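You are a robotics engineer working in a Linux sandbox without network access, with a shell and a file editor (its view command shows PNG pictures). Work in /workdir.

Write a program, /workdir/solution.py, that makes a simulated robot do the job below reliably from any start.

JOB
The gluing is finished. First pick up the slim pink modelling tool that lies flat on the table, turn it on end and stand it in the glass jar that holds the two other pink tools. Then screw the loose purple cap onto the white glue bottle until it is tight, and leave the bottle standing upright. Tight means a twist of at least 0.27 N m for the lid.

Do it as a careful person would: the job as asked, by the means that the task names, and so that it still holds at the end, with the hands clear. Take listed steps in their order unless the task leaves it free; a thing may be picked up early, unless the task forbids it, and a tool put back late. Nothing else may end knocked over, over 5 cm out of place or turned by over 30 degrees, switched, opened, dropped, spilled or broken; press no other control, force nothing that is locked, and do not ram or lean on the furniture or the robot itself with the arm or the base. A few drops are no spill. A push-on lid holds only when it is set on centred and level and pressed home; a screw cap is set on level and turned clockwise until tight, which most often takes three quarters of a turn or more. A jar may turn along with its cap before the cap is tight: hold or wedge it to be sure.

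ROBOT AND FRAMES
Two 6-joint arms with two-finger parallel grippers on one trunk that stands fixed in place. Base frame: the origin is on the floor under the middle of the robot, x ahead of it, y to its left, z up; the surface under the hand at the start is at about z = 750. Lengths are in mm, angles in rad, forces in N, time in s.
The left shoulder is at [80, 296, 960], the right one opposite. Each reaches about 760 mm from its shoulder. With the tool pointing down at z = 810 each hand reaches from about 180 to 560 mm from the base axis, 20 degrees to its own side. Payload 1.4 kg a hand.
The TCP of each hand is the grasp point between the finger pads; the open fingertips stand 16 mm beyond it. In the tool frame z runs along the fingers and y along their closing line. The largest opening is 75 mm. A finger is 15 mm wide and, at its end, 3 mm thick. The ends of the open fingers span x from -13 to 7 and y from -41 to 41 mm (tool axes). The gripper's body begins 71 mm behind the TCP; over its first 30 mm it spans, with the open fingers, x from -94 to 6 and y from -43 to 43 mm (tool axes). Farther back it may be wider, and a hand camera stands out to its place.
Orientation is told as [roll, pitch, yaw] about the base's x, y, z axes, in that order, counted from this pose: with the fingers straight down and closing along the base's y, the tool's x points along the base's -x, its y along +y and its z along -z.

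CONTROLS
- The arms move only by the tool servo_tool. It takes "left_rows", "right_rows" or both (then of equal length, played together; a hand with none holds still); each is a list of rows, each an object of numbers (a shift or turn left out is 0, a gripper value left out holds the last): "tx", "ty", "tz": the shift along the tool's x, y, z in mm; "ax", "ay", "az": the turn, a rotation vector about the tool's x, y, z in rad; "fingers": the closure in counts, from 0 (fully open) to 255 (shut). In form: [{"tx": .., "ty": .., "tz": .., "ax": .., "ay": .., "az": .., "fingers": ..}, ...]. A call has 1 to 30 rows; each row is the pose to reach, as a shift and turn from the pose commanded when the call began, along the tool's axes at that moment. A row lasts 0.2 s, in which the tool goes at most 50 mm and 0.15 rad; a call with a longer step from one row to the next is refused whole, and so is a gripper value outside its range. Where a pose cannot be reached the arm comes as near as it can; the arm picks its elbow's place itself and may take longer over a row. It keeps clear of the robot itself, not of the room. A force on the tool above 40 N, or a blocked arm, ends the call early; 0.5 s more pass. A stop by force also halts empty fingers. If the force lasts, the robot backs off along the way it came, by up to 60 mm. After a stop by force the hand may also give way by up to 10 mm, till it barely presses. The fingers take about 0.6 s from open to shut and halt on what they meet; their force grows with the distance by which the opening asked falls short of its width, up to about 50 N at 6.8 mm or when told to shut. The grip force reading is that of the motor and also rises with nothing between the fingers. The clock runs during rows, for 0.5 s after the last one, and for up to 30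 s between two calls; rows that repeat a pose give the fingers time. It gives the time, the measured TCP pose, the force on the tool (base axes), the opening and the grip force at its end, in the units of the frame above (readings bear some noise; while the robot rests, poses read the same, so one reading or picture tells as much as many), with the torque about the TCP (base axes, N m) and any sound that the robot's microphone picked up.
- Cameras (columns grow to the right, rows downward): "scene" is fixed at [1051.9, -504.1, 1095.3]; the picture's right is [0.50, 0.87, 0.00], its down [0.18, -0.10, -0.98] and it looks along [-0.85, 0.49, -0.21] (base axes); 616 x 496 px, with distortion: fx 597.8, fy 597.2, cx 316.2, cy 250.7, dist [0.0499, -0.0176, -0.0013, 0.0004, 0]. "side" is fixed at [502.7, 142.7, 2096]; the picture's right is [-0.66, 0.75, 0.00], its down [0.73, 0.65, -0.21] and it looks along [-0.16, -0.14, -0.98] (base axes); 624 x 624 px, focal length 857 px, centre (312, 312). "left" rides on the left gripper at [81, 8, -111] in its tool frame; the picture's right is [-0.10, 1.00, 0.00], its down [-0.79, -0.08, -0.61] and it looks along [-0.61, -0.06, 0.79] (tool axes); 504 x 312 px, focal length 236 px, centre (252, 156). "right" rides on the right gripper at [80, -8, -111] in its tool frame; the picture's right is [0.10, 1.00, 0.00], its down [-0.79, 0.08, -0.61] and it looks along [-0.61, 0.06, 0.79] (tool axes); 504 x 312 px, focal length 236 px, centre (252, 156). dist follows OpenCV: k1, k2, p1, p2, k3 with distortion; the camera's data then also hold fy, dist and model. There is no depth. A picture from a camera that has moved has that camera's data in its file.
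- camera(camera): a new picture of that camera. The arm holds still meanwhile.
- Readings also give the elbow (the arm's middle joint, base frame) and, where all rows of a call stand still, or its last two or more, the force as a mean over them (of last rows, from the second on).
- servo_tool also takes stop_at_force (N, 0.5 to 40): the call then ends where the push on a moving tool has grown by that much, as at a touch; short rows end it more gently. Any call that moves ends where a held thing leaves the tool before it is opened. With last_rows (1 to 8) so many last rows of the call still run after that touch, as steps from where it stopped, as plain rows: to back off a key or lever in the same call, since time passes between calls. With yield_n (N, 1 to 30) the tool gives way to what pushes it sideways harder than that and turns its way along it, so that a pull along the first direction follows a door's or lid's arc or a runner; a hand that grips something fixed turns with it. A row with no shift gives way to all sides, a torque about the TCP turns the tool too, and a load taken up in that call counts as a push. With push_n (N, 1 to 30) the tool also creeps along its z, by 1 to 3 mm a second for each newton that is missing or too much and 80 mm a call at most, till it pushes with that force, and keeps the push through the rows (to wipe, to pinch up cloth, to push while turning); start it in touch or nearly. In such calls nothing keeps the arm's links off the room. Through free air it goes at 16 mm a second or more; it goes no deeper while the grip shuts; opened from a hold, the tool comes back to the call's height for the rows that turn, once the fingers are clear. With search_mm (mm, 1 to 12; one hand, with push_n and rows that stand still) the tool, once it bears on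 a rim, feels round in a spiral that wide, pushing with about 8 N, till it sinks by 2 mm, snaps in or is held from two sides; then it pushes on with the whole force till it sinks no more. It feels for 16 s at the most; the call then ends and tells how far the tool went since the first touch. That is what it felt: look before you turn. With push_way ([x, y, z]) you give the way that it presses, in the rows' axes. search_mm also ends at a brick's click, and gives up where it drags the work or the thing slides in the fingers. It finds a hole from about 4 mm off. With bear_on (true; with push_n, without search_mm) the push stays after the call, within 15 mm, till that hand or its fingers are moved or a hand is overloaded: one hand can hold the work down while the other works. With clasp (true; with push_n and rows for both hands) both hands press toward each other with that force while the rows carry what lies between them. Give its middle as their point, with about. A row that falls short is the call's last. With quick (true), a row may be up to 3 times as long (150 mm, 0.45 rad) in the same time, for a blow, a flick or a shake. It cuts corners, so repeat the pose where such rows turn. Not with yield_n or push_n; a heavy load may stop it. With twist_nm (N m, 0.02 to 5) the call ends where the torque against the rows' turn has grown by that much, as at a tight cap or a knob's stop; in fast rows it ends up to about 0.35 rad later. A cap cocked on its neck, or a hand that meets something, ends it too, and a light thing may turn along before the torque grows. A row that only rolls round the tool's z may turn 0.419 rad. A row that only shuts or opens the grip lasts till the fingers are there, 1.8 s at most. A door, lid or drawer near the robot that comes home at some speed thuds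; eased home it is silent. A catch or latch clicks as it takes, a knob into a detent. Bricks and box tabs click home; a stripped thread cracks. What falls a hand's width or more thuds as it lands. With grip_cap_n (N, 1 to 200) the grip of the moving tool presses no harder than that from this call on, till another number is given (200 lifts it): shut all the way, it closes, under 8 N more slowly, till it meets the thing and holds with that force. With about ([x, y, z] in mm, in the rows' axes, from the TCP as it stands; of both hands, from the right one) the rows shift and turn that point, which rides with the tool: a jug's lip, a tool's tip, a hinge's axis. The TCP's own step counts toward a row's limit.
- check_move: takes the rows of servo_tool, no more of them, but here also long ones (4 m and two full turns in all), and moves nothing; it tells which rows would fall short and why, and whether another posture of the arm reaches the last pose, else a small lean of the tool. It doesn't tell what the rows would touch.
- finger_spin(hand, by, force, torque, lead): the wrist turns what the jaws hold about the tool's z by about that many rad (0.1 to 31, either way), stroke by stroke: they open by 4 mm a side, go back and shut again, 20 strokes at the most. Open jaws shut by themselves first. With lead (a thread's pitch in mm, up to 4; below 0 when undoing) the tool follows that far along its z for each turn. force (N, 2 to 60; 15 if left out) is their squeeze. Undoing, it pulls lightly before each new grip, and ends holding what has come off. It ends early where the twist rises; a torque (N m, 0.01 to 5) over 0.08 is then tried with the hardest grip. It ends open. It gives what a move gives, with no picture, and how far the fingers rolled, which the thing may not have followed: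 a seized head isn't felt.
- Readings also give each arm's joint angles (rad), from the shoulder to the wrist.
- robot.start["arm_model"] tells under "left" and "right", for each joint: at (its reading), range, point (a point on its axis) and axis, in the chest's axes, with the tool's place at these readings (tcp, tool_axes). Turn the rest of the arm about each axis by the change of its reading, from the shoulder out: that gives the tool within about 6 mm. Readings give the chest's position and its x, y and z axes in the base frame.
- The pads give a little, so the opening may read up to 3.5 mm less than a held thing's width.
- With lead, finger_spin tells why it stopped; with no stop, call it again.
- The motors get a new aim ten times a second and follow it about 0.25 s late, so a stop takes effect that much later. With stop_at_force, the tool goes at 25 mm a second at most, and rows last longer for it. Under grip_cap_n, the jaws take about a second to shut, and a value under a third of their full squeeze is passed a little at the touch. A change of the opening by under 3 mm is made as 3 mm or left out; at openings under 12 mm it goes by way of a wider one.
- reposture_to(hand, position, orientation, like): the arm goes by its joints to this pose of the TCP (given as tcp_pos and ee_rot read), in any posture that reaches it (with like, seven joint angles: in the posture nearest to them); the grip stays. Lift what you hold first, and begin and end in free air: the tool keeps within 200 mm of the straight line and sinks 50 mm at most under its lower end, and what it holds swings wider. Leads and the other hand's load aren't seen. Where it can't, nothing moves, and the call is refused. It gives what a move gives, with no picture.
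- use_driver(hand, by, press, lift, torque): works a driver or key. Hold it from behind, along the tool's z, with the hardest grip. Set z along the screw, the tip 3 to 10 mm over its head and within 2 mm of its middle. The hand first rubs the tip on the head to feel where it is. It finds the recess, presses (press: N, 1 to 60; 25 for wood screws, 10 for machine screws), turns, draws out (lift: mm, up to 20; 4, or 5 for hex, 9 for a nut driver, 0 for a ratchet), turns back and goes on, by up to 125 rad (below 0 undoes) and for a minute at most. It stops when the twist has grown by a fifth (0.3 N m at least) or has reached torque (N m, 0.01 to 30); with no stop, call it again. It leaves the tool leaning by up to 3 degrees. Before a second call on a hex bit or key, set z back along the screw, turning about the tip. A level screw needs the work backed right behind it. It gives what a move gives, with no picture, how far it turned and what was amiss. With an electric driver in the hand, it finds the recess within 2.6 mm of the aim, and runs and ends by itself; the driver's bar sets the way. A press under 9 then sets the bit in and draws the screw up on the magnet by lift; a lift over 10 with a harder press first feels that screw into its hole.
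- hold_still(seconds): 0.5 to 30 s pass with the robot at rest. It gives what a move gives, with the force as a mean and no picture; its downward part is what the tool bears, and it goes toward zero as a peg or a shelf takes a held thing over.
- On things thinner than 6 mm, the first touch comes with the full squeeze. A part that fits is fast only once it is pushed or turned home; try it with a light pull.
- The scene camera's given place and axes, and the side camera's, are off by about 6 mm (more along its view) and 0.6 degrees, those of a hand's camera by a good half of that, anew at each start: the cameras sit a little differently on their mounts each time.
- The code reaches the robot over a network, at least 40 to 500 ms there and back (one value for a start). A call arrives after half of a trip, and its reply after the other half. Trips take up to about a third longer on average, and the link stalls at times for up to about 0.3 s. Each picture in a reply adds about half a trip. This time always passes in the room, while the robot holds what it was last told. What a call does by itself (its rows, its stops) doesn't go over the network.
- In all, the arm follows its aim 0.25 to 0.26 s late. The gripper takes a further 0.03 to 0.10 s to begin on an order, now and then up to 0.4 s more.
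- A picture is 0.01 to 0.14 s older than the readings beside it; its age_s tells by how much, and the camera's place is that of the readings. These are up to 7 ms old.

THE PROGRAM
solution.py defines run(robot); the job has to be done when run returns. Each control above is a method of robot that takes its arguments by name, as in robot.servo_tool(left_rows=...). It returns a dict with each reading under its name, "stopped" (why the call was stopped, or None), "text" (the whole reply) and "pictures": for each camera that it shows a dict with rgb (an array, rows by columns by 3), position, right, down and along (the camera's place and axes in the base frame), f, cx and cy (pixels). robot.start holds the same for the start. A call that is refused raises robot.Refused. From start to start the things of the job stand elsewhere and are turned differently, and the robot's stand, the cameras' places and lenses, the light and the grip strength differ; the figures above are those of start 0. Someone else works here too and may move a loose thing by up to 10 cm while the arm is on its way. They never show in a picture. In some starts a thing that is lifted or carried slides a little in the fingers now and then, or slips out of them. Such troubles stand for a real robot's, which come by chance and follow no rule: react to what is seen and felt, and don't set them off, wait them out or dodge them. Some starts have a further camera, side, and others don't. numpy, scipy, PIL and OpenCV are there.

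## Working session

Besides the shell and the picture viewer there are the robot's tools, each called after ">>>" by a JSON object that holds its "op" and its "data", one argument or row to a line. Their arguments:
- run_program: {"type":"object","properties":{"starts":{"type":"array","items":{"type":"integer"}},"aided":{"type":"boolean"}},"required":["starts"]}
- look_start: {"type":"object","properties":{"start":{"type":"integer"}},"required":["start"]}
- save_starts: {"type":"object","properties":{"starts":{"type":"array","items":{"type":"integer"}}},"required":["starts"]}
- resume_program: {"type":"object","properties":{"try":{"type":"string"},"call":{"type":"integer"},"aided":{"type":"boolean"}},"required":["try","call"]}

Start 0 reads:
time: 0.0
left_tcp_pos: [315.4, 236.1, 1014.4]
left_ee_rot: [-0.007, -0.002, -0.002]
left_wrist_force: [-0.3, 0.2, 0.2]
left_torque: [-0.03, -0.03, 0.02]
left_finger_gap: 75.1
left_finger_force: 0.0
left_joint angles: [0.208, 0.134, 0.0, 1.545, 1.459, 1.566, 0.206]
left_elbow: [114.1, 288.9, 1222.1]
right_tcp_pos: [293.3, -408.4, 1011.7]
right_ee_rot: [-0.005, 0.014, 0.002]
right_wrist_force: [0.0, 1.2, 0.1]
right_torque: [-0.02, 0.02, 0.06]
right_finger_gap: 75.1
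right_finger_force: 0.2
right_joint angles: [-0.368, 0.113, 0.0, 1.581, 1.457, 1.581, -0.368]
right_elbow: [107.1, -318.0, 1222.0]
chest position: [-0.0, 0.1, 960.1]
chest axes: [[1.0, 0.0, 0.0], [0.0, 1.0, 0.0], [0.0, 0.0, 1.0]]
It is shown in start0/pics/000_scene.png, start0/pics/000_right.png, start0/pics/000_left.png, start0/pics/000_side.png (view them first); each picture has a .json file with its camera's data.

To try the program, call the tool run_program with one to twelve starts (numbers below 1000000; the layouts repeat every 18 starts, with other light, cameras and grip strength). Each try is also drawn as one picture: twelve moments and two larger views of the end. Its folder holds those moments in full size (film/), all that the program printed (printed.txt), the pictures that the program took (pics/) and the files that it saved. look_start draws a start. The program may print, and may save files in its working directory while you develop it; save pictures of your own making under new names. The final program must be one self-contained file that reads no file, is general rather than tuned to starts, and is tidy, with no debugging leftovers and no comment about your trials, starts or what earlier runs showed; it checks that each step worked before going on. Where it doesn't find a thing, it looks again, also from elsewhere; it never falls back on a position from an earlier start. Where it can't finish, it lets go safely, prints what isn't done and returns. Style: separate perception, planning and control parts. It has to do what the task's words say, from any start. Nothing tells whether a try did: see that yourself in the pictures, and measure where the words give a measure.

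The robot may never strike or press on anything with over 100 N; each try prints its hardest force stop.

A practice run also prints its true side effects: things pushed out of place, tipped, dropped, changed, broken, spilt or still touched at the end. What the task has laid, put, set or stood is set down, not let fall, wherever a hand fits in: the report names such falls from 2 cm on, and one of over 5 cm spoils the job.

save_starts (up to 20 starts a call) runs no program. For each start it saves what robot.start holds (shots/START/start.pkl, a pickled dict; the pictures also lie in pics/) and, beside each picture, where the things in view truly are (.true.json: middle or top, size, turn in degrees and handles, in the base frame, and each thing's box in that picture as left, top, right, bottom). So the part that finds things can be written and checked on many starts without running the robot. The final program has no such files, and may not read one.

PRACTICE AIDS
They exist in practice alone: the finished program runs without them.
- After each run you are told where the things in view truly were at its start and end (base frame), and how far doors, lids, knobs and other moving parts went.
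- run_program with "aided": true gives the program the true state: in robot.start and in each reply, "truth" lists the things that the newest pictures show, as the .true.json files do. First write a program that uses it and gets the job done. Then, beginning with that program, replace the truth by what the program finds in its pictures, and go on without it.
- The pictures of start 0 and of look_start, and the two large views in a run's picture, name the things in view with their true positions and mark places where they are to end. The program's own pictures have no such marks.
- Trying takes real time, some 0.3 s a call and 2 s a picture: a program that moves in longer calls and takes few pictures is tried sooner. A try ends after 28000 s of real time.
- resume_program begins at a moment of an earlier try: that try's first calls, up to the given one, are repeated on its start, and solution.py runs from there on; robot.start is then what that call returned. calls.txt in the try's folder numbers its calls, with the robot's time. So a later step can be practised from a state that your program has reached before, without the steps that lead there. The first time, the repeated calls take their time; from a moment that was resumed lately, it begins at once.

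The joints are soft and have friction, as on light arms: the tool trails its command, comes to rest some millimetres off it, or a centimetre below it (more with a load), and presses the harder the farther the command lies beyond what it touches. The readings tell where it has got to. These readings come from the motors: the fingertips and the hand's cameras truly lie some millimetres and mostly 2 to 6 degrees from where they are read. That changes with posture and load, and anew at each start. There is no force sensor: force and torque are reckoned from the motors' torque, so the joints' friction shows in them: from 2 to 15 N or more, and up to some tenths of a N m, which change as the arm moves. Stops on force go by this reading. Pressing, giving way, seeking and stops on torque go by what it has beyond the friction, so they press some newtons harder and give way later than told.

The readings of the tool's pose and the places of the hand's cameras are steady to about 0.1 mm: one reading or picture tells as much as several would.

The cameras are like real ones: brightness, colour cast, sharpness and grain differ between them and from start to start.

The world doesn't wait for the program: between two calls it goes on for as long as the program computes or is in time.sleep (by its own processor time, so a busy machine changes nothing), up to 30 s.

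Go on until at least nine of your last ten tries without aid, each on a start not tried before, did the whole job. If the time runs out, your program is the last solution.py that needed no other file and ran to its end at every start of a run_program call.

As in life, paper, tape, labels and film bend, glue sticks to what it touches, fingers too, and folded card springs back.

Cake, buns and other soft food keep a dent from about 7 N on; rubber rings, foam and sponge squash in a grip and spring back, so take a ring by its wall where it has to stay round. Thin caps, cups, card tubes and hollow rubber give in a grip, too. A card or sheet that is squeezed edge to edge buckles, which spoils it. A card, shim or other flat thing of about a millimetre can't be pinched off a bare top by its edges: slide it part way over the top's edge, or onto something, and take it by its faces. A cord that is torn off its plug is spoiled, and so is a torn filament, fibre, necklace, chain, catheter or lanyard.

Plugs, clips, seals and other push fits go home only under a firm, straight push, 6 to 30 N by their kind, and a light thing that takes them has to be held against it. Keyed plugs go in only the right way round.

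```bash
cd /workdir; ls -laR . | head -50; cat start0/pics/*.json; nproc; free -g; python3 -c "import cv2, scipy, numpy; print(cv2.__version__, scipy.__version__, numpy.__version__)"; python3 --version; pip list 2>/dev/null
```

```text
.:
total 16
drwxr-xr-x  4 agent agent 4096 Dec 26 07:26 .
drwxr-xr-x 22 root  root  4096 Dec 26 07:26 ..
drwxr-xr-x  2 agent agent 4096 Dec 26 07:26 pics
drwxr-xr-x  3 agent agent 4096 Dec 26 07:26 start0

./pics:
total 8
drwxr-xr-x 2 agent agent 4096 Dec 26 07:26 .
drwxr-xr-x 4 agent agent 4096 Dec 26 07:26 ..

./start0:
total 12
drwxr-xr-x 3 agent agent 4096 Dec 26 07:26 .
drwxr-xr-x 4 agent agent 4096 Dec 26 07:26 ..
drwxr-xr-x 2 agent agent 4096 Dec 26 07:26 pics

./start0/pics:
total 1512
drwxr-xr-x 2 agent agent   4096 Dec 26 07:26 .
drwxr-xr-x 3 agent agent   4096 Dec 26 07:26 ..
-rw-r--r-- 1 agent agent    196 Jan  1  1970 000_left.json
-rw-r--r-- 1 agent agent 257100 Jan  1  1970 000_left.png
-rw-r--r-- 1 agent agent    195 Jan  1  1970 000_right.json
-rw-r--r-- 1 agent agent 220645 Jan  1  1970 000_right.png
-rw-r--r-- 1 agent agent    276 Jan  1  1970 000_scene.json
-rw-r--r-- 1 agent agent 457918 Jan  1  1970 000_scene.png
-rw-r--r-- 1 agent agent    193 Jan  1  1970 000_side.json
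-rw-r--r-- 1 agent agent 582991 Jan  1  1970 000_side.png
{"position": [234.5, 244.7, 1123.8], "right": [0.0983, 0.9951, -0.0066], "down": [0.7864, -0.0737, 0.6132], "along": [0.6098, -0.0655, -0.7899], "f": 235.6, "cx": 252.0, "cy": 156.0, "age_s": 0.1}{"position": [214.6, -416.8, 1124.1], "right": [-0.0999, 0.995, -0.0035], "down": [0.7963, 0.082, 0.5993], "along": [0.5966, 0.057, -0.8005], "f": 235.6, "cx": 252.0, "cy": 156.0, "age_s": 0.111}{"position": [1051.9, -504.1, 1095.3], "right": [0.4981, 0.8671, 0.0], "down": [0.1787, -0.1027, -0.9785], "along": [-0.8485, 0.4874, -0.2061], "f": 597.8, "cx": 316.2, "cy": 250.7, "fy": 597.2, "dist": [0.0499, -0.0176, -0.0013, 0.0004, 0], "model": "radial", "age_s": 0.104}{"position": [502.7, 142.7, 2096.0], "right": [-0.6636, 0.7481, 0.0], "down": [0.7318, 0.649, -0.208], "along": [-0.1556, -0.138, -0.9781], "f": 857.2, "cx": 312.0, "cy": 312.0, "age_s": 0.122}2
               total        used        free      shared  buff/cache   available
Mem:               3           0           3           0           0           3
Swap:              0           0           0
4.12.0 1.16.1 2.3.5
Python 3.13.15
```

View /workdir/start0/pics/000_scene.png

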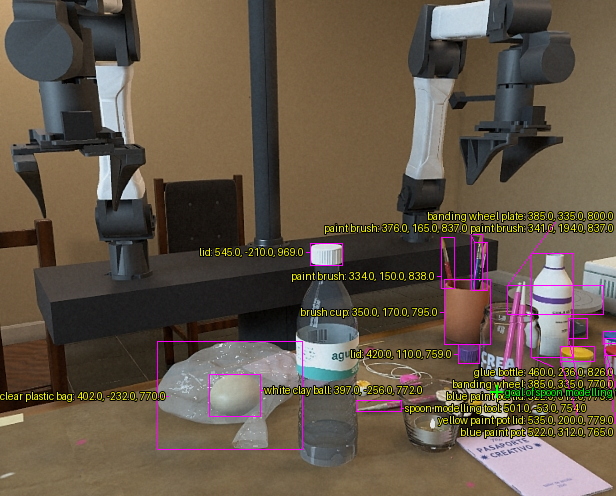

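View /workdir/start0/pics/000_right.png

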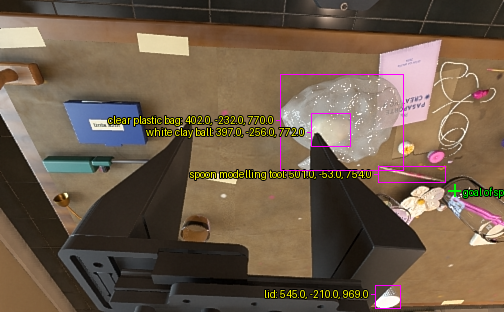

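View /workdir/start0/pics/000_left.png

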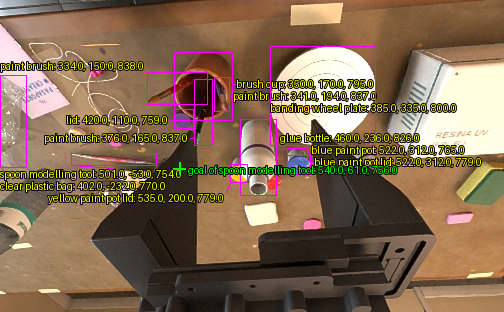

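View /workdir/start0/pics/000_side.png

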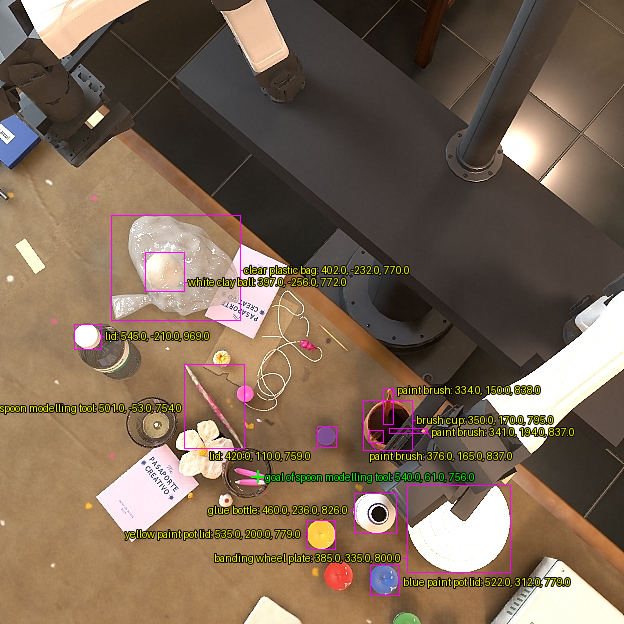

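>>> {"op": "save_starts", "data": {
  "starts": [0,1,2,3,4,5,6,7,8,9,10,11,12,13,14,15,16,17]
}}

```text
shots/0: start.pkl, pics/000_scene.true.json, pics/000_right.true.json, pics/000_left.true.json, pics/000_side.true.json
shots/1: start.pkl, pics/000_scene.true.json, pics/000_right.true.json, pics/000_left.true.json, pics/000_side.true.json
shots/2: start.pkl, pics/000_scene.true.json, pics/000_right.true.json, pics/000_left.true.json, pics/000_side.true.json
shots/3: start.pkl, pics/000_scene.true.json, pics/000_right.true.json, pics/000_left.true.json, pics/000_side.true.json
shots/4: start.pkl, pics/000_scene.true.json, pics/000_right.true.json, pics/000_left.true.json, pics/000_side.true.json
shots/5: start.pkl, pics/000_scene.true.json, pics/000_right.true.json, pics/000_left.true.json, pics/000_side.true.json
shots/6: start.pkl, pics/000_scene.true.json, pics/000_right.true.json, pics/000_left.true.json, pics/000_side.true.json
shots/7: start.pkl, pics/000_scene.true.json, pics/000_right.true.json, pics/000_left.true.json, pics/000_side.true.json
shots/8: start.pkl, pics/000_scene.true.json, pics/000_right.true.json, pics/000_left.true.json, pics/000_side.true.json
shots/9: start.pkl, pics/000_scene.true.json, pics/000_right.true.json, pics/000_left.true.json, pics/000_side.true.json
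shots/10: start.pkl, pics/000_scene.true.json, pics/000_right.true.json, pics/000_left.true.json, pics/000_side.true.json
shots/11: start.pkl, pics/000_scene.true.json, pics/000_right.true.json, pics/000_left.true.json, pics/000_side.true.json
shots/12: start.pkl, pics/000_scene.true.json, pics/000_right.true.json, pics/000_left.true.json, pics/000_side.true.json
shots/13: start.pkl, pics/000_scene.true.json, pics/000_right.true.json, pics/000_left.true.json, pics/000_side.true.json
shots/14: start.pkl, pics/000_scene.true.json, pics/000_right.true.json, pics/000_left.true.json, pics/000_side.true.json
shots/15: start.pkl, pics/000_scene.true.json, pics/000_right.true.json, pics/000_left.true.json, pics/000_side.true.json
shots/16: start.pkl, pics/000_scene.true.json, pics/000_right.true.json, pics/000_left.true.json, pics/000_side.true.json
shots/17: start.pkl, pics/000_scene.true.json, pics/000_right.true.json, pics/000_left.true.json, pics/000_side.true.json
```

```bash
cd /workdir; ls -R shots/0; cat shots/0/pics/000_side.true.json; echo; python3 -c "
import pickle
d=pickle.load(open('shots/0/start.pkl','rb'))
for k,v in d.items():
    if k=='pictures':
        for c,p in v.items(): print(c,{a:(b if a!='rgb' else b.shape) for a,b in p.items()})
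    else: print(k,repr(v))
"
```

```text
shots/0:
pics
start.pkl

shots/0/pics:
000_left.json
000_left.png
000_left.true.json
000_right.json
000_right.png
000_right.true.json
000_scene.json
000_scene.png
000_scene.true.json
000_side.json
000_side.png
000_side.true.json
{"time_s": 0.0, "things": [{"name": "spoon modelling tool", "centre": [501.0, -53.0, 754.0], "size": [163.0, 9.0, 8.0], "yaw": 78.0, "tilt": 0, "foot_top_z": [750.0, 758.0], "box": [184, 364, 244, 448]}, {"name": "tool jar", "top": [540.0, 61.0, 756.0], "size": [50.0, 50.0], "yaw": 111.0}, {"name": "glue bottle", "centre": [460.0, 236.0, 826.0], "size": [54.0, 54.0, 153.0], "yaw": 96.0, "tilt": 0, "foot_top_z": [750.0, 903.0], "box": [354, 493, 396, 533]}, {"name": "paint brush", "centre": [341.0, 194.0, 837.0], "size": [8.0, 8.0, 166.0], "yaw": 90.0, "tilt": 168, "foot_top_z": [755.0, 920.0], "box": [389, 428, 427, 433]}, {"name": "paint brush", "centre": [334.0, 150.0, 838.0], "size": [8.0, 8.0, 166.0], "yaw": 91.0, "tilt": 168, "foot_top_z": [755.0, 920.0], "box": [383, 388, 393, 424]}, {"name": "paint brush", "centre": [376.0, 165.0, 837.0], "size": [8.0, 8.0, 166.0], "yaw": 90.0, "tilt": 168, "foot_top_z": [755.0, 920.0], "box": [369, 430, 383, 442]}, {"name": "brush cup", "centre": [350.0, 170.0, 795.0], "size": [70.0, 68.0, 90.0], "yaw": 90.0, "tilt": 0, "foot_top_z": [750.0, 840.0], "box": [363, 400, 412, 450]}, {"name": "banding wheel plate", "centre": [385.0, 335.0, 800.0], "handles": [[460.0, 335.0, 802.0]], "moves": "turns", "axis": [0.0, 0.0, 1.0], "pivot": [385.0, 335.0, 750.0], "now": -0.0, "shut_open": [0.0, 360.0], "box": [407, 485, 510, 572]}, {"name": "banding wheel", "centre": [385.0, 335.0, 770.0], "size": [110.0, 110.0, 40.0], "yaw": 90.0, "tilt": 0, "foot_top_z": [750.0, 790.0]}, {"name":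 "clear plastic bag", "centre": [402.0, -232.0, 770.0], "corners": [[307.0, -213.0, 764.0], [363.0, -343.0, 766.0], [503.0, -262.0, 757.0], [355.0, -134.0, 757.0]], "top_z": 826.0, "box": [111, 215, 240, 320]}, {"name": "white clay ball", "centre": [397.0, -256.0, 772.0], "corners": [[371.0, -270.0, 766.0], [403.0, -286.0, 766.0], [423.0, -242.0, 765.0], [378.0, -230.0, 772.0]], "top_z": 793.0, "box": [145, 252, 184, 291]}, {"name": "lid", "centre": [420.0, 110.0, 759.0], "size": [30.0, 30.0, 18.0], "yaw": 90.0, "tilt": 0, "foot_top_z": [750.0, 768.0], "box": [317, 426, 336, 447]}, {"name": "lid", "centre": [545.0, -210.0, 969.0], "size": [31.0, 31.0, 16.0], "yaw": 130.0, "tilt": 0, "foot_top_z": [961.0, 977.0], "box": [74, 324, 101, 349]}, {"name": "blue paint pot lid", "centre": [522.0, 312.0, 779.0], "size": [42.0, 42.0, 5.0], "yaw": 90.0, "tilt": 0, "foot_top_z": [777.0, 782.0], "box": [370, 565, 399, 595]}, {"name": "yellow paint pot lid", "centre": [535.0, 200.0, 779.0], "size": [42.0, 42.0, 5.0], "yaw": 90.0, "tilt": 0, "foot_top_z": [777.0, 782.0], "box": [307, 520, 335, 549]}, {"name": "blue paint pot", "centre": [522.0, 312.0, 765.0], "size": [38.0, 36.0, 31.0], "yaw": 90.0, "tilt": 0, "foot_top_z": [750.0, 781.0]}]}
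stopped None
text 'time: 0.0\nleft_tcp_pos: [315.4, 236.1, 1014.4]\nleft_ee_rot: [-0.007, -0.002, -0.002]\nleft_wrist_force: [-0.3, 0.2, 0.2]\nleft_torque: [-0.03, -0.03, 0.02]\nleft_finger_gap: 75.1\nleft_finger_force: 0.0\nleft_joint angles: [0.208, 0.134, 0.0, 1.545, 1.459, 1.566, 0.206]\nleft_elbow: [114.1, 288.9, 1222.1]\nright_tcp_pos: [293.3, -408.4, 1011.7]\nright_ee_rot: [-0.005, 0.014, 0.002]\nright_wrist_force: [0.0, 1.2, 0.1]\nright_torque: [-0.02, 0.02, 0.06]\nright_finger_gap: 75.1\nright_finger_force: 0.2\nright_joint angles: [-0.368, 0.113, 0.0, 1.581, 1.457, 1.581, -0.368]\nright_elbow: [107.1, -318.0, 1222.0]\nchest position: [-0.0, 0.1, 960.1]\nchest axes: [[1.0, 0.0, 0.0], [0.0, 1.0, 0.0], [0.0, 0.0, 1.0]]'
time 0.0
left_tcp_pos [315.4, 236.1, 1014.4]
left_ee_rot [-0.007, -0.002, -0.002]
left_wrist_force [-0.3, 0.2, 0.2]
left_torque [-0.03, -0.03, 0.02]
left_finger_gap 75.1
left_finger_force 0.0
left_joint angles [0.208, 0.134, 0.0, 1.545, 1.459, 1.566, 0.206]
left_elbow [114.1, 288.9, 1222.1]
right_tcp_pos [293.3, -408.4, 1011.7]
right_ee_rot [-0.005, 0.014, 0.002]
right_wrist_force [0.0, 1.2, 0.1]
right_torque [-0.02, 0.02, 0.06]
right_finger_gap 75.1
right_finger_force 0.2
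right_joint angles [-0.368, 0.113, 0.0, 1.581, 1.457, 1.581, -0.368]
right_elbow [107.1, -318.0, 1222.0]
chest position [-0.0, 0.1, 960.1]
chest axes [[1.0, 0.0, 0.0], [0.0, 1.0, 0.0], [0.0, 0.0, 1.0]]
scene {'position': array([1051.9, -504.1, 1095.3]), 'right': array([0.4981, 0.8671, 0.    ]), 'down': array([ 0.1787, -0.1027, -0.9785]), 'along': array([-0.8485,  0.4874, -0.2061]), 'f': 597.8, 'cx': 316.2, 'cy': 250.7, 'fy': 597.2, 'dist': array([ 0.0499, -0.0176, -0.0013,  0.0004,  0.    ]), 'model': 'radial', 'age_s': 0.104, 'rgb': (496, 616, 3)}
right {'position': array([ 214.6, -416.8, 1124.1]), 'right': array([-0.0999,  0.995 , -0.0035]), 'down': array([0.7963, 0.082 , 0.5993]), 'along': array([ 0.5966,  0.057 , -0.8005]), 'f': 235.6, 'cx': 252.0, 'cy': 156.0, 'age_s': 0.111, 'rgb': (312, 504, 3)}
left {'position': array([ 234.5,  244.7, 1123.8]), 'right': array([ 0.0983,  0.9951, -0.0066]), 'down': array([ 0.7864, -0.0737,  0.6132]), 'along': array([ 0.6098, -0.0655, -0.7899]), 'f': 235.6, 'cx': 252.0, 'cy': 156.0, 'age_s': 0.1, 'rgb': (312, 504, 3)}
side {'position': array([ 502.7,  142.7, 2096. ]), 'right': array([-0.6636,  0.7481,  0.    ]), 'down': array([ 0.7318,  0.649 , -0.208 ]), 'along': array([-0.1556, -0.138 , -0.9781]), 'f': 857.2, 'cx': 312.0, 'cy': 312.0, 'age_s': 0.122, 'rgb': (624, 624, 3)}
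arm_model {'left': {'at': [0.20735, 0.13439, 0.0, 1.54409, 1.45927, 1.56486, 0.2056], 'range': [[-2.58309, 3.01942], [-1.53589, 2.05949], [0.0, 0.0], [0.03491, 3.05433], [-1.53589, 1.53589], [0.03491, 3.10669], [-2.05949, 2.05949]], 'point': [[60.0, 300.0, -40.9], [79.6, 295.9, 0.0], [79.6, 295.9, 0.0], [114.2, 288.6, 261.6], [358.9, 237.1, 294.9], [397.8, 228.9, 221.1], [359.2, 236.8, 185.6]], 'axis': [[0.0, 0.0, -1.0], [0.2059, 0.9786, 0.0], [0.0, 0.0, 0.0], [0.2059, 0.9786, 0.0], [0.2059, 0.9786, 0.0], [0.9786, -0.2059, 0.0039], [-0.0026, 0.0066, 1.0]], 'slides': [False, False, False, False, False, False, False], 'tcp': [315.6, 236.1, 54.5], 'tool_axes': [[-1.0, 0.0018, -0.0026], [0.0018, 1.0, -0.0065], [0.0026, -0.0066, -1.0]]}, 'right': {'at': [-0.36739, 0.11345, 0.0, 1.58162, 1.45752, 1.58057, -0.36861], 'range': [[-2.58309, 3.01942], [-1.53589, 2.05949], [0.0, 0.0], [0.03491, 3.05433], [-1.53589, 1.53589], [0.03491, 3.10669], [-2.05949, 2.05949]], 'point': [[60.0, -300.0, -40.9], [78.7, -307.2, 0.0], [78.7, -307.2, 0.0], [106.6, -317.9, 262.3], [340.4, -407.9, 291.5], [376.5, -421.8, 217.1], [339.1, -407.8, 182.2]], 'axis': [[0.0, 0.0, 1.0], [0.3592, 0.9332, 0.0], [0.0, 0.0, 0.0], [0.3592, 0.9332, 0.0], [0.3592, 0.9332, 0.0], [-0.9332, 0.3592, 0.0109], [-0.0137, -0.0052, -0.9999]], 'slides': [False, False, False, False, False, False, False], 'tcp': [293.3, -408.5, 51.8], 'tool_axes': [[-0.9999, -0.0012, 0.0137], [-0.0013, 1.0, -0.0051], [-0.0137, -0.0052, -0.9999]]}}
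```

```bash
cd /workdir; cat > summ.py <<'E'
import json,pickle,glob,sys
for s in range(18):
    d=pickle.load(open(f'shots/{s}/start.pkl','rb'))
    th={}
    for c in ['scene','side','left','right']:
        try: j=json.load(open(f'shots/{s}/pics/000_{c}.true.json'))
        except: continue
        for t in j['things']:
            key=(t['name'],tuple(t.get('centre',t.get('top'))))
            th.setdefault(key,t).setdefault('in',[]).append(c if 'box' in t else '('+c+')')
    print('==',s,list(d['pictures']),d['left_tcp_pos'],d['right_tcp_pos'],d['chest position'], d['pictures']['scene']['position'], d['pictures']['side']['position'] if 'side' in d['pictures'] else None)
    for k,t in th.items():
        if k[0] in('spoon modelling tool','tool jar','glue bottle','lid','brush cup','banding wheel') or k[0] not in ('paint brush','banding wheel plate','clear plastic bag','white clay ball','blue paint pot lid','yellow paint pot lid','blue paint pot'):
            print('   ',k,t.get('size'),t.get('yaw'),t['in'])
E
python3 summ.py
```

```text
== 0 ['scene', 'right', 'left', 'side'] [315.4, 236.1, 1014.4] [293.3, -408.4, 1011.7] [-0.0, 0.1, 960.1] [1051.9 -504.1 1095.3] [ 502.7  142.7 2096. ]
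    ('spoon modelling tool', (501.0, -53.0, 754.0)) [163.0, 9.0, 8.0] 78.0 ['scene', 'side', 'left', 'right']
    ('tool jar', (540.0, 61.0, 756.0)) [50.0, 50.0] 111.0 ['(scene)', '(side)', '(left)', '(right)']
    ('glue bottle', (460.0, 236.0, 826.0)) [54.0, 54.0, 153.0] 96.0 ['scene', 'side', 'left', '(right)']
    ('brush cup', (350.0, 170.0, 795.0)) [70.0, 68.0, 90.0] 90.0 ['scene', 'side', 'left', '(right)']
    ('banding wheel', (385.0, 335.0, 770.0)) [110.0, 110.0, 40.0] 90.0 ['scene', '(side)', '(left)', '(right)']
    ('lid', (420.0, 110.0, 759.0)) [30.0, 30.0, 18.0] 90.0 ['scene', 'side', 'left', '(right)']
    ('lid', (545.0, -210.0, 969.0)) [31.0, 31.0, 16.0] 130.0 ['scene', 'side', '(left)', 'right']
== 1 ['scene', 'right', 'left', 'side'] [282.3, 179.7, 1014.1] [398.6, -301.0, 885.1] [0.0, 0.1, 960.1] [1254.6 -517.4 1313.7] [ 307.2 -337.8 1649.1]
    ('spoon modelling tool', (451.0, -53.0, 754.0)) [163.0, 9.0, 8.0] 78.0 ['scene', 'side', 'left', 'right']
    ('tool jar', (490.0, 61.0, 756.0)) [50.0, 50.0] 111.0 ['(scene)', '(side)', '(left)', '(right)']
    ('glue bottle', (392.0, 178.0, 826.0)) [54.0, 54.0, 153.0] 93.0 ['scene', 'side', 'left', '(right)']
    ('water bottle', (495.0, -210.0, 862.0)) [64.0, 64.0, 224.0] 130.0 ['scene', 'side', 'left', 'right']
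    ('lid', (495.0, -210.0, 969.0)) [31.0, 31.0, 16.0] 130.0 ['scene', 'side', '(left)', '(right)']
    ('brush cup', (300.0, 170.0, 795.0)) [70.0, 68.0, 90.0] 90.0 ['scene', 'side', 'left', '(right)']
    ('pink booklet cover', (280.0, -139.0, 753.0)) None None ['scene', 'side', 'left', 'right']
    ('pink booklet', (280.0, -138.0, 751.0)) [88.0, 131.0, 2.0] -74.0 ['scene', 'side', 'left', 'right']
    ('sunflower bead', (388.0, -94.0, 757.0)) [26.0, 26.0, 13.0] 114.0 ['scene', 'side', 'left', 'right']
    ('torn brown paper', (331.0, -84.0, 750.0)) None None ['scene', 'side', 'left', 'right']
    ('candle glass', (530.0, -98.0, 780.0)) [76.0, 76.0, 60.0] 90.0 ['scene', 'side', 'left', 'right']
== 2 ['scene', 'right', 'left', 'side'] [279.0, 185.3, 1014.3] [280.3, -438.2, 1011.3] [-0.1, -0.0, 960.1] [ 862.9 -681.2 1246.5] [ 497.5  154.7 1690.5]
    ('spoon modelling tool', (501.0, -103.0, 754.0)) [163.0, 9.0, 8.0] 78.0 ['scene', 'side', 'left', 'right']
    ('tool jar', (540.0, 11.0, 756.0)) [50.0, 50.0] 111.0 ['(scene)', '(side)', '(left)', '(right)']
    ('glue bottle', (453.0, 155.0, 826.0)) [54.0, 54.0, 153.0] 92.0 ['scene', 'side', 'left', '(right)']
    ('brush cup', (350.0, 120.0, 795.0)) [70.0, 68.0, 90.0] 90.0 ['scene', 'side', 'left', '(right)']
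    ('banding wheel', (385.0, 285.0, 770.0)) [110.0, 110.0, 40.0] 90.0 ['scene', '(side)', '(left)', '(right)']
    ('lid', (420.0, 60.0, 759.0)) [30.0, 30.0, 18.0] 90.0 ['scene', 'side', 'left', 'right']
    ('lid', (545.0, -260.0, 969.0)) [31.0, 31.0, 16.0] 130.0 ['scene', '(side)', '(left)', '(right)']
    ('toothpick', (295.0, -35.0, 751.0)) [64.0, 2.0, 2.0] 88.0 ['scene', 'side', 'left', '(right)']
== 3 ['scene', 'right', 'left', 'side'] [285.2, 176.1, 1014.1] [280.2, -437.0, 1010.5] [0.1, -0.1, 960.0] [ 916.4  441.4 1091.3] [ 491.4  176.  1681.1]
    ('spoon modelling tool', (501.0, -103.0, 754.0)) [163.0, 9.0, 8.0] 78.0 ['scene', 'side', 'left', 'right']
    ('tool jar', (540.0, 11.0, 756.0)) [50.0, 50.0] 111.0 ['(scene)', '(side)', '(left)', '(right)']
    ('glue bottle', (448.0, 157.0, 826.0)) [54.0, 54.0, 153.0] 158.0 ['scene', 'side', 'left', '(right)']
    ('brush cup', (350.0, 120.0, 795.0)) [70.0, 68.0, 90.0] 90.0 ['scene', 'side', 'left', '(right)']
    ('banding wheel', (385.0, 285.0, 770.0)) [110.0, 110.0, 40.0] 90.0 ['scene', '(side)', '(left)', '(right)']
    ('lid', (420.0, 60.0, 759.0)) [30.0, 30.0, 18.0] 90.0 ['scene', 'side', 'left', 'right']
    ('lid', (545.0, -260.0, 969.0)) [31.0, 31.0, 16.0] 130.0 ['scene', '(side)', '(left)', '(right)']
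    ('toothpick', (295.0, -35.0, 751.0)) [64.0, 2.0, 2.0] 88.0 ['scene', 'side', 'left', 'right']
== 4 ['scene', 'right', 'left', 'side'] [288.3, 170.8, 1014.1] [285.1, -431.2, 1012.2] [0.1, 0.1, 960.2] [ 924.1 -608.1 1133.4] [ 460.   157.4 2068.6]
    ('spoon modelling tool', (451.0, -103.0, 754.0)) [163.0, 9.0, 8.0] 78.0 ['scene', 'side', 'left', 'right']
    ('tool jar', (490.0, 11.0, 756.0)) [50.0, 50.0] 111.0 ['(scene)', '(side)', '(left)', '(right)']
    ('glue bottle', (415.0, 177.0, 826.0)) [54.0, 54.0, 153.0] -121.0 ['scene', 'side', 'left', '(right)']
    ('brush cup', (300.0, 120.0, 795.0)) [70.0, 68.0, 90.0] 90.0 ['scene', 'side', 'left', '(right)']
    ('lid', (495.0, -260.0, 969.0)) [31.0, 31.0, 16.0] 130.0 ['scene', 'side', '(left)', '(right)']
    ('banding wheel', (335.0, 285.0, 770.0)) [110.0, 110.0, 40.0] 90.0 ['scene', '(side)', '(left)', '(right)']
    ('lid', (370.0, 60.0, 759.0)) [30.0, 30.0, 18.0] 90.0 ['scene', 'side', 'left', '(right)']
    ('ball modelling tool', (487.0, 16.0, 825.0)) [150.0, 9.0, 8.0] 116.0 ['scene', 'side', '(left)', '(right)']
== 5 ['scene', 'right', 'left', 'side'] [280.4, 183.3, 1014.1] [280.4, -438.1, 1011.8] [0.0, -0.0, 960.1] [1353.5 -648.9 1381.8] [ 574.3   93.5 2076.6]
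    ('spoon modelling tool', (551.0, -103.0, 754.0)) [163.0, 9.0, 8.0] 78.0 ['scene', 'side', 'left', 'right']
    ('tool jar', (590.0, 11.0, 756.0)) [50.0, 50.0] 111.0 ['(scene)', '(side)', '(left)', '(right)']
    ('glue bottle', (492.0, 168.0, 826.0)) [54.0, 54.0, 153.0] 6.0 ['scene', 'side', 'left', '(right)']
    ('brush cup', (400.0, 120.0, 795.0)) [70.0, 68.0, 90.0] 90.0 ['scene', 'side', 'left', '(right)']
    ('banding wheel', (435.0, 285.0, 770.0)) [110.0, 110.0, 40.0] 90.0 ['scene', '(side)', 'left', '(right)']
    ('lid', (470.0, 60.0, 759.0)) [30.0, 30.0, 18.0] 90.0 ['scene', 'side', 'left', 'right']
    ('toothpick', (345.0, -35.0, 751.0)) [64.0, 2.0, 2.0] 88.0 ['scene', 'side', 'left', 'right']
    ('lid', (595.0, -260.0, 969.0)) [31.0, 31.0, 16.0] 130.0 ['scene', 'side', 'left', '(right)']
    ('magenta clay pendant', (381.0, -55.0, 755.0)) [28.0, 14.0, 10.0] 108.0 ['scene', 'side', 'left', 'right']
    ('pink booklet cover', (380.0, -189.0, 753.0)) None None ['scene', 'side', 'left', 'right']
== 6 ['scene', 'right', 'left', 'side'] [287.9, 168.0, 1014.4] [292.0, -414.7, 1012.4] [-0.0, 0.1, 960.0] [  39.3 -808.1 1083.2] [ 578.9  162.5 2061.3]
    ('spoon modelling tool', (501.0, -53.0, 754.0)) [163.0, 9.0, 8.0] 78.0 ['scene', 'side', 'left', 'right']
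    ('tool jar', (540.0, 61.0, 756.0)) [50.0, 50.0] 111.0 ['(scene)', '(side)', '(left)', '(right)']
    ('glue bottle', (444.0, 202.0, 826.0)) [54.0, 54.0, 153.0] 167.0 ['scene', 'side', 'left', '(right)']
    ('brush cup', (350.0, 170.0, 795.0)) [70.0, 68.0, 90.0] 90.0 ['scene', 'side', 'left', '(right)']
    ('lid', (420.0, 110.0, 759.0)) [30.0, 30.0, 18.0] 90.0 ['scene', 'side', 'left', 'right']
    ('toothpick', (295.0, 15.0, 751.0)) [64.0, 2.0, 2.0] 88.0 ['scene', 'side', 'left', '(right)']
    ('magenta clay pendant', (331.0, -5.0, 755.0)) [28.0, 14.0, 10.0] 108.0 ['scene', 'side', 'left', 'right']
    ('banding wheel', (385.0, 335.0, 770.0)) [110.0, 110.0, 40.0] 90.0 ['scene', '(side)', 'left', '(right)']
    ('lid', (545.0, -210.0, 969.0)) [31.0, 31.0, 16.0] 130.0 ['scene', 'side', 'left', 'right']
    ('ball modelling tool', (537.0, 66.0, 825.0)) [150.0, 9.0, 8.0] 116.0 ['scene', 'side', 'left', 'right']
== 7 ['scene', 'right', 'left', 'side'] [295.8, 154.0, 1014.7] [283.8, -433.0, 1012.7] [-0.1, 0.1, 959.9] [  91.1 -857.3 1136.6] [ 375.7  119.1 2097.1]
    ('spoon modelling tool', (501.0, -103.0, 754.0)) [163.0, 9.0, 8.0] 78.0 ['scene', 'side', 'left', 'right']
    ('tool jar', (540.0, 11.0, 756.0)) [50.0, 50.0] 111.0 ['(scene)', '(side)', '(left)', '(right)']
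    ('glue bottle', (473.0, 184.0, 826.0)) [54.0, 54.0, 153.0] -178.0 ['scene', 'side', 'left', '(right)']
    ('brush cup', (350.0, 120.0, 795.0)) [70.0, 68.0, 90.0] 90.0 ['scene', '(side)', 'left', '(right)']
    ('banding wheel', (385.0, 285.0, 770.0)) [110.0, 110.0, 40.0] 90.0 ['scene', '(side)', '(left)', '(right)']
    ('lid', (420.0, 60.0, 759.0)) [30.0, 30.0, 18.0] 90.0 ['scene', 'side', 'left', '(right)']
    ('lid', (545.0, -260.0, 969.0)) [31.0, 31.0, 16.0] 130.0 ['scene', 'side', '(left)', '(right)']
    ('toothpick', (295.0, -35.0, 751.0)) [64.0, 2.0, 2.0] 88.0 ['scene', 'side', 'left', '(right)']
    ('ball modelling tool', (537.0, 16.0, 825.0)) [150.0, 9.0, 8.0] 116.0 ['scene', 'side', '(left)', '(right)']
== 8 ['scene', 'right', 'left', 'side'] [315.8, 234.9, 1014.5] [294.1, -409.0, 1011.1] [0.1, 0.1, 960.1] [  39.6 -805.1 1100.2] [ 478.4  216.7 2082.7]
    ('spoon modelling tool', (501.0, -53.0, 754.0)) [163.0, 9.0, 8.0] 78.0 ['scene', 'side', 'left', 'right']
    ('tool jar', (540.0, 61.0, 756.0)) [50.0, 50.0] 111.0 ['(scene)', '(side)', '(left)', '(right)']
    ('glue bottle', (461.0, 234.0, 826.0)) [54.0, 54.0, 153.0] 177.0 ['scene', 'side', 'left', '(right)']
    ('brush cup', (350.0, 170.0, 795.0)) [70.0, 68.0, 90.0] 90.0 ['scene', 'side', 'left', '(right)']
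    ('banding wheel', (385.0, 335.0, 770.0)) [110.0, 110.0, 40.0] 90.0 ['scene', '(side)', '(left)', '(right)']
    ('lid', (420.0, 110.0, 759.0)) [30.0, 30.0, 18.0] 90.0 ['scene', 'side', 'left', 'right']
    ('lid', (545.0, -210.0, 969.0)) [31.0, 31.0, 16.0] 130.0 ['scene', 'side', '(left)', 'right']
== 9 ['scene', 'right', 'left', 'side'] [303.2, 251.1, 1015.1] [296.5, -411.0, 1012.1] [-0.1, -0.1, 960.0] [1043.7 -442.9 1217.6] [ 447.6  157.2 1727.8]
    ('spoon modelling tool', (501.0, -53.0, 754.0)) [163.0, 9.0, 8.0] 78.0 ['scene', 'side', 'left', 'right']
    ('tool jar', (540.0, 61.0, 756.0)) [50.0, 50.0] 111.0 ['(scene)', '(side)', '(left)', '(right)']
    ('glue bottle', (438.0, 228.0, 826.0)) [54.0, 54.0, 153.0] 142.0 ['scene', 'side', 'left', '(right)']
    ('brush cup', (350.0, 170.0, 795.0)) [70.0, 68.0, 90.0] 90.0 ['scene', 'side', 'left', '(right)']
    ('banding wheel', (385.0, 335.0, 770.0)) [110.0, 110.0, 40.0] 90.0 ['scene', '(side)', '(left)', '(right)']
    ('lid', (420.0, 110.0, 759.0)) [30.0, 30.0, 18.0] 90.0 ['scene', 'side', 'left', '(right)']
    ('lid', (545.0, -210.0, 969.0)) [31.0, 31.0, 16.0] 130.0 ['scene', '(side)', '(left)', 'right']
== 10 ['scene', 'right', 'left', 'side'] [284.8, 171.4, 1014.2] [288.4, -420.9, 1011.8] [-0.0, -0.0, 960.0] [1133.4 -331.1 1251.1] [ 468.3  121.1 1729.6]
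    ('spoon modelling tool', (551.0, -53.0, 754.0)) [163.0, 9.0, 8.0] 78.0 ['scene', 'side', 'left', 'right']
    ('tool jar', (590.0, 61.0, 756.0)) [50.0, 50.0] 111.0 ['(scene)', '(side)', '(left)', '(right)']
    ('glue bottle', (509.0, 195.0, 826.0)) [54.0, 54.0, 153.0] -123.0 ['scene', 'side', 'left', '(right)']
    ('brush cup', (400.0, 170.0, 795.0)) [70.0, 68.0, 90.0] 90.0 ['scene', 'side', 'left', '(right)']
    ('toothpick', (345.0, 15.0, 751.0)) [64.0, 2.0, 2.0] 88.0 ['scene', 'side', 'left', '(right)']
    ('lid', (470.0, 110.0, 759.0)) [30.0, 30.0, 18.0] 90.0 ['(scene)', 'side', 'left', '(right)']
    ('magenta clay pendant', (381.0, -5.0, 755.0)) [28.0, 14.0, 10.0] 108.0 ['scene', 'side', 'left', 'right']
    ('banding wheel', (435.0, 335.0, 770.0)) [110.0, 110.0, 40.0] 90.0 ['scene', '(side)', 'left', '(right)']
    ('pendant cord end', (358.0, -31.0, 751.0)) None None ['(scene)', 'side', '(left)', '(right)']
    ('pendant cord', (370.0, -48.0, 751.0)) None None ['scene', 'side', 'left', 'right']
== 11 ['scene', 'right', 'left', 'side'] [286.9, 170.0, 1014.0] [290.4, -421.6, 1011.9] [-0.1, 0.0, 959.9] [1068.8  275.  1070.7] [ 438.8   74.2 2090.2]
    ('spoon modelling tool', (501.0, -53.0, 754.0)) [163.0, 9.0, 8.0] 78.0 ['scene', 'side', 'left', 'right']
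    ('tool jar', (540.0, 61.0, 756.0)) [50.0, 50.0] 111.0 ['(scene)', '(side)', '(left)', '(right)']
    ('glue bottle', (468.0, 175.0, 826.0)) [54.0, 54.0, 153.0] 18.0 ['scene', 'side', 'left', '(right)']
    ('brush cup', (350.0, 170.0, 795.0)) [70.0, 68.0, 90.0] 90.0 ['scene', '(side)', 'left', '(right)']
    ('lid', (420.0, 110.0, 759.0)) [30.0, 30.0, 18.0] 90.0 ['scene', 'side', 'left', '(right)']
    ('toothpick', (295.0, 15.0, 751.0)) [64.0, 2.0, 2.0] 88.0 ['scene', 'side', 'left', '(right)']
    ('magenta clay pendant', (331.0, -5.0, 755.0)) [28.0, 14.0, 10.0] 108.0 ['(scene)', 'side', 'left', 'right']
    ('banding wheel', (385.0, 335.0, 770.0)) [110.0, 110.0, 40.0] 90.0 ['scene', '(side)', 'left', '(right)']
    ('pendant cord end', (308.0, -31.0, 751.0)) None None ['(scene)', '(side)', '(left)', 'right']
    ('ball modelling tool', (537.0, 66.0, 825.0)) [150.0, 9.0, 8.0] 116.0 ['scene', 'side', 'left', '(right)']
== 12 ['scene', 'right', 'left', 'side'] [321.1, 226.1, 1014.2] [280.3, -436.4, 1011.4] [0.1, -0.1, 960.1] [ -23.4 -778.9 1073.7] [ 501.1  144.  1691.8]
    ('spoon modelling tool', (501.0, -103.0, 754.0)) [163.0, 9.0, 8.0] 78.0 ['scene', 'side', 'left', 'right']
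    ('tool jar', (540.0, 11.0, 756.0)) [50.0, 50.0] 111.0 ['(scene)', '(side)', '(left)', '(right)']
    ('glue bottle', (450.0, 160.0, 826.0)) [54.0, 54.0, 153.0] -79.0 ['scene', 'side', 'left', '(right)']
    ('brush cup', (350.0, 120.0, 795.0)) [70.0, 68.0, 90.0] 90.0 ['scene', 'side', 'left', '(right)']
    ('banding wheel', (385.0, 285.0, 770.0)) [110.0, 110.0, 40.0] 90.0 ['scene', '(side)', '(left)', '(right)']
    ('lid', (420.0, 60.0, 759.0)) [30.0, 30.0, 18.0] 90.0 ['scene', 'side', 'left', 'right']
    ('lid', (545.0, -260.0, 969.0)) [31.0, 31.0, 16.0] 130.0 ['scene', '(side)', '(left)', 'right']
== 13 ['scene', 'right', 'left', 'side'] [319.4, 231.1, 1014.3] [289.9, -420.0, 1012.2] [0.1, -0.1, 960.0] [1141.1   -9.9 1129.2] [ 433.7  108.1 2076.8]
    ('spoon modelling tool', (501.0, -53.0, 754.0)) [163.0, 9.0, 8.0] 78.0 ['scene', 'side', 'left', 'right']
    ('tool jar', (540.0, 61.0, 756.0)) [50.0, 50.0] 111.0 ['(scene)', '(side)', '(left)', '(right)']
    ('glue bottle', (458.0, 177.0, 826.0)) [54.0, 54.0, 153.0] 138.0 ['scene', 'side', 'left', '(right)']
    ('brush cup', (350.0, 170.0, 795.0)) [70.0, 68.0, 90.0] 90.0 ['scene', 'side', 'left', '(right)']
    ('banding wheel', (385.0, 335.0, 770.0)) [110.0, 110.0, 40.0] 90.0 ['scene', '(side)', '(left)', '(right)']
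    ('lid', (420.0, 110.0, 759.0)) [30.0, 30.0, 18.0] 90.0 ['scene', 'side', 'left', 'right']
    ('ball modelling tool', (537.0, 66.0, 825.0)) [150.0, 9.0, 8.0] 116.0 ['scene', 'side', '(left)', 'right']
    ('yellow paint pot', (535.0, 200.0, 765.0)) [38.0, 36.0, 31.0] 90.0 ['scene', '(side)', 'left', 'right']
== 14 ['scene', 'right', 'left', 'side'] [322.4, 224.3, 1014.4] [289.9, -416.1, 1011.8] [0.0, 0.1, 960.0] [1406.9  297.  1285.4] [ 405.1  104.4 1732.4]
    ('spoon modelling tool', (501.0, -53.0, 754.0)) [163.0, 9.0, 8.0] 78.0 ['scene', 'side', 'left', 'right']
    ('tool jar', (540.0, 61.0, 756.0)) [50.0, 50.0] 111.0 ['(scene)', '(side)', '(left)', '(right)']
    ('glue bottle', (460.0, 193.0, 826.0)) [54.0, 54.0, 153.0] -124.0 ['scene', 'side', 'left', '(right)']
    ('brush cup', (350.0, 170.0, 795.0)) [70.0, 68.0, 90.0] 90.0 ['scene', 'side', 'left', '(right)']
    ('banding wheel', (385.0, 335.0, 770.0)) [110.0, 110.0, 40.0] 90.0 ['scene', '(side)', '(left)', '(right)']
    ('lid', (420.0, 110.0, 759.0)) [30.0, 30.0, 18.0] 90.0 ['scene', 'side', 'left', 'right']
    ('ball modelling tool', (537.0, 66.0, 825.0)) [150.0, 9.0, 8.0] 116.0 ['scene', 'side', '(left)', 'right']
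    ('lid', (545.0, -210.0, 969.0)) [31.0, 31.0, 16.0] 130.0 ['scene', '(side)', '(left)', 'right']
== 15 ['scene', 'right', 'left', 'side'] [256.2, 93.0, 1014.6] [261.0, -460.8, 1011.2] [0.1, -0.0, 960.0] [ 964.8 -595.2 1240.5] [ 407.1   33.3 2072.5]
    ('spoon modelling tool', (501.0, -153.0, 754.0)) [163.0, 9.0, 8.0] 78.0 ['scene', 'side', 'left', 'right']
    ('tool jar', (540.0, -39.0, 756.0)) [50.0, 50.0] 111.0 ['(scene)', '(side)', '(left)', '(right)']
    ('glue bottle', (462.0, 91.0, 826.0)) [54.0, 54.0, 153.0] -135.0 ['scene', 'side', 'left', '(right)']
    ('brush cup', (350.0, 70.0, 795.0)) [70.0, 68.0, 90.0] 90.0 ['scene', 'side', 'left', '(right)']
    ('lid', (420.0, 10.0, 759.0)) [30.0, 30.0, 18.0] 90.0 ['scene', 'side', 'left', 'right']
    ('toothpick', (295.0, -85.0, 751.0)) [64.0, 2.0, 2.0] 88.0 ['scene', 'side', 'left', 'right']
    ('banding wheel', (385.0, 235.0, 770.0)) [110.0, 110.0, 40.0] 90.0 ['scene', '(side)', 'left', '(right)']
    ('lid', (545.0, -310.0, 969.0)) [31.0, 31.0, 16.0] 130.0 ['scene', 'side', 'left', '(right)']
    ('magenta clay pendant', (331.0, -105.0, 755.0)) [28.0, 14.0, 10.0] 108.0 ['scene', 'side', 'left', 'right']
    ('pendant cord end', (308.0, -131.0, 751.0)) None None ['scene', '(side)', '(left)', '(right)']
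== 16 ['scene', 'right', 'left', 'side'] [274.0, 187.5, 1014.3] [289.7, -417.0, 1011.9] [-0.1, -0.0, 960.0] [ 876.1 -678.7 1171. ] [ 482.7  137.5 2077.3]
    ('spoon modelling tool', (501.0, -53.0, 754.0)) [163.0, 9.0, 8.0] 78.0 ['scene', 'side', 'left', 'right']
    ('tool jar', (540.0, 61.0, 756.0)) [50.0, 50.0] 111.0 ['(scene)', '(side)', '(left)', '(right)']
    ('glue bottle', (461.0, 190.0, 826.0)) [54.0, 54.0, 153.0] -36.0 ['scene', 'side', 'left', '(right)']
    ('brush cup', (350.0, 170.0, 795.0)) [70.0, 68.0, 90.0] 90.0 ['scene', 'side', 'left', '(right)']
    ('lid', (420.0, 110.0, 759.0)) [30.0, 30.0, 18.0] 90.0 ['scene', 'side', 'left', '(right)']
    ('toothpick', (295.0, 15.0, 751.0)) [64.0, 2.0, 2.0] 88.0 ['scene', 'side', 'left', '(right)']
    ('banding wheel', (385.0, 335.0, 770.0)) [110.0, 110.0, 40.0] 90.0 ['scene', '(side)', 'left', '(right)']
    ('magenta clay pendant', (331.0, -5.0, 755.0)) [28.0, 14.0, 10.0] 108.0 ['scene', 'side', 'left', 'right']
    ('lid', (545.0, -210.0, 969.0)) [31.0, 31.0, 16.0] 130.0 ['scene', 'side', 'left', 'right']
    ('pendant cord end', (308.0, -31.0, 751.0)) None None ['scene', '(side)', '(left)', '(right)']
== 17 ['scene', 'right', 'left', 'side'] [276.0, 188.5, 1014.0] [281.5, -435.0, 1013.1] [0.1, -0.0, 960.2] [  65.6 -839.9 1145.8] [ 488.3   35.8 2092.6]
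    ('spoon modelling tool', (501.0, -103.0, 754.0)) [163.0, 9.0, 8.0] 78.0 ['scene', 'side', 'left', 'right']
    ('tool jar', (540.0, 11.0, 756.0)) [50.0, 50.0] 111.0 ['(scene)', '(side)', '(left)', '(right)']
    ('glue bottle', (455.0, 168.0, 826.0)) [54.0, 54.0, 153.0] 157.0 ['scene', 'side', 'left', '(right)']
    ('brush cup', (350.0, 120.0, 795.0)) [70.0, 68.0, 90.0] 90.0 ['scene', 'side', 'left', '(right)']
    ('banding wheel', (385.0, 285.0, 770.0)) [110.0, 110.0, 40.0] 90.0 ['scene', '(side)', '(left)', '(right)']
    ('lid', (420.0, 60.0, 759.0)) [30.0, 30.0, 18.0] 90.0 ['scene', 'side', 'left', 'right']
    ('lid', (545.0, -260.0, 969.0)) [31.0, 31.0, 16.0] 130.0 ['scene', 'side', 'left', '(right)']
    ('toothpick', (295.0, -35.0, 751.0)) [64.0, 2.0, 2.0] 88.0 ['scene', 'side', 'left', '(right)']
```

```bash
cd /workdir; mkdir -p v; cat > mont.py <<'E'
import pickle,cv2,numpy as np,sys
def load(s): return pickle.load(open(f'shots/{s}/start.pkl','rb'))
d=load(0)
im=d['pictures']['side']['rgb'][300:624,60:520]
cv2.imwrite('v/a.png',cv2.resize(im[...,::-1],None,fx=3,fy=3,interpolation=cv2.INTER_CUBIC))
im=d['pictures']['scene']['rgb'][200:496,280:616]
cv2.imwrite('v/b.png',cv2.resize(im[...,::-1],None,fx=4,fy=4,interpolation=cv2.INTER_CUBIC))
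ims=[load(s)['pictures']['scene']['rgb'] for s in [1,3,6,11,13,14]]
print([i.shape for i in ims])
ims=[cv2.resize(i,(616,496)) for i in ims]
cv2.imwrite('v/c.png',np.vstack([np.hstack(ims[:3]),np.hstack(ims[3:])])[...,::-1])
E
python3 mont.py
```

```text
[(496, 616, 3), (496, 616, 3), (496, 616, 3), (496, 616, 3), (496, 616, 3), (496, 616, 3)]
```

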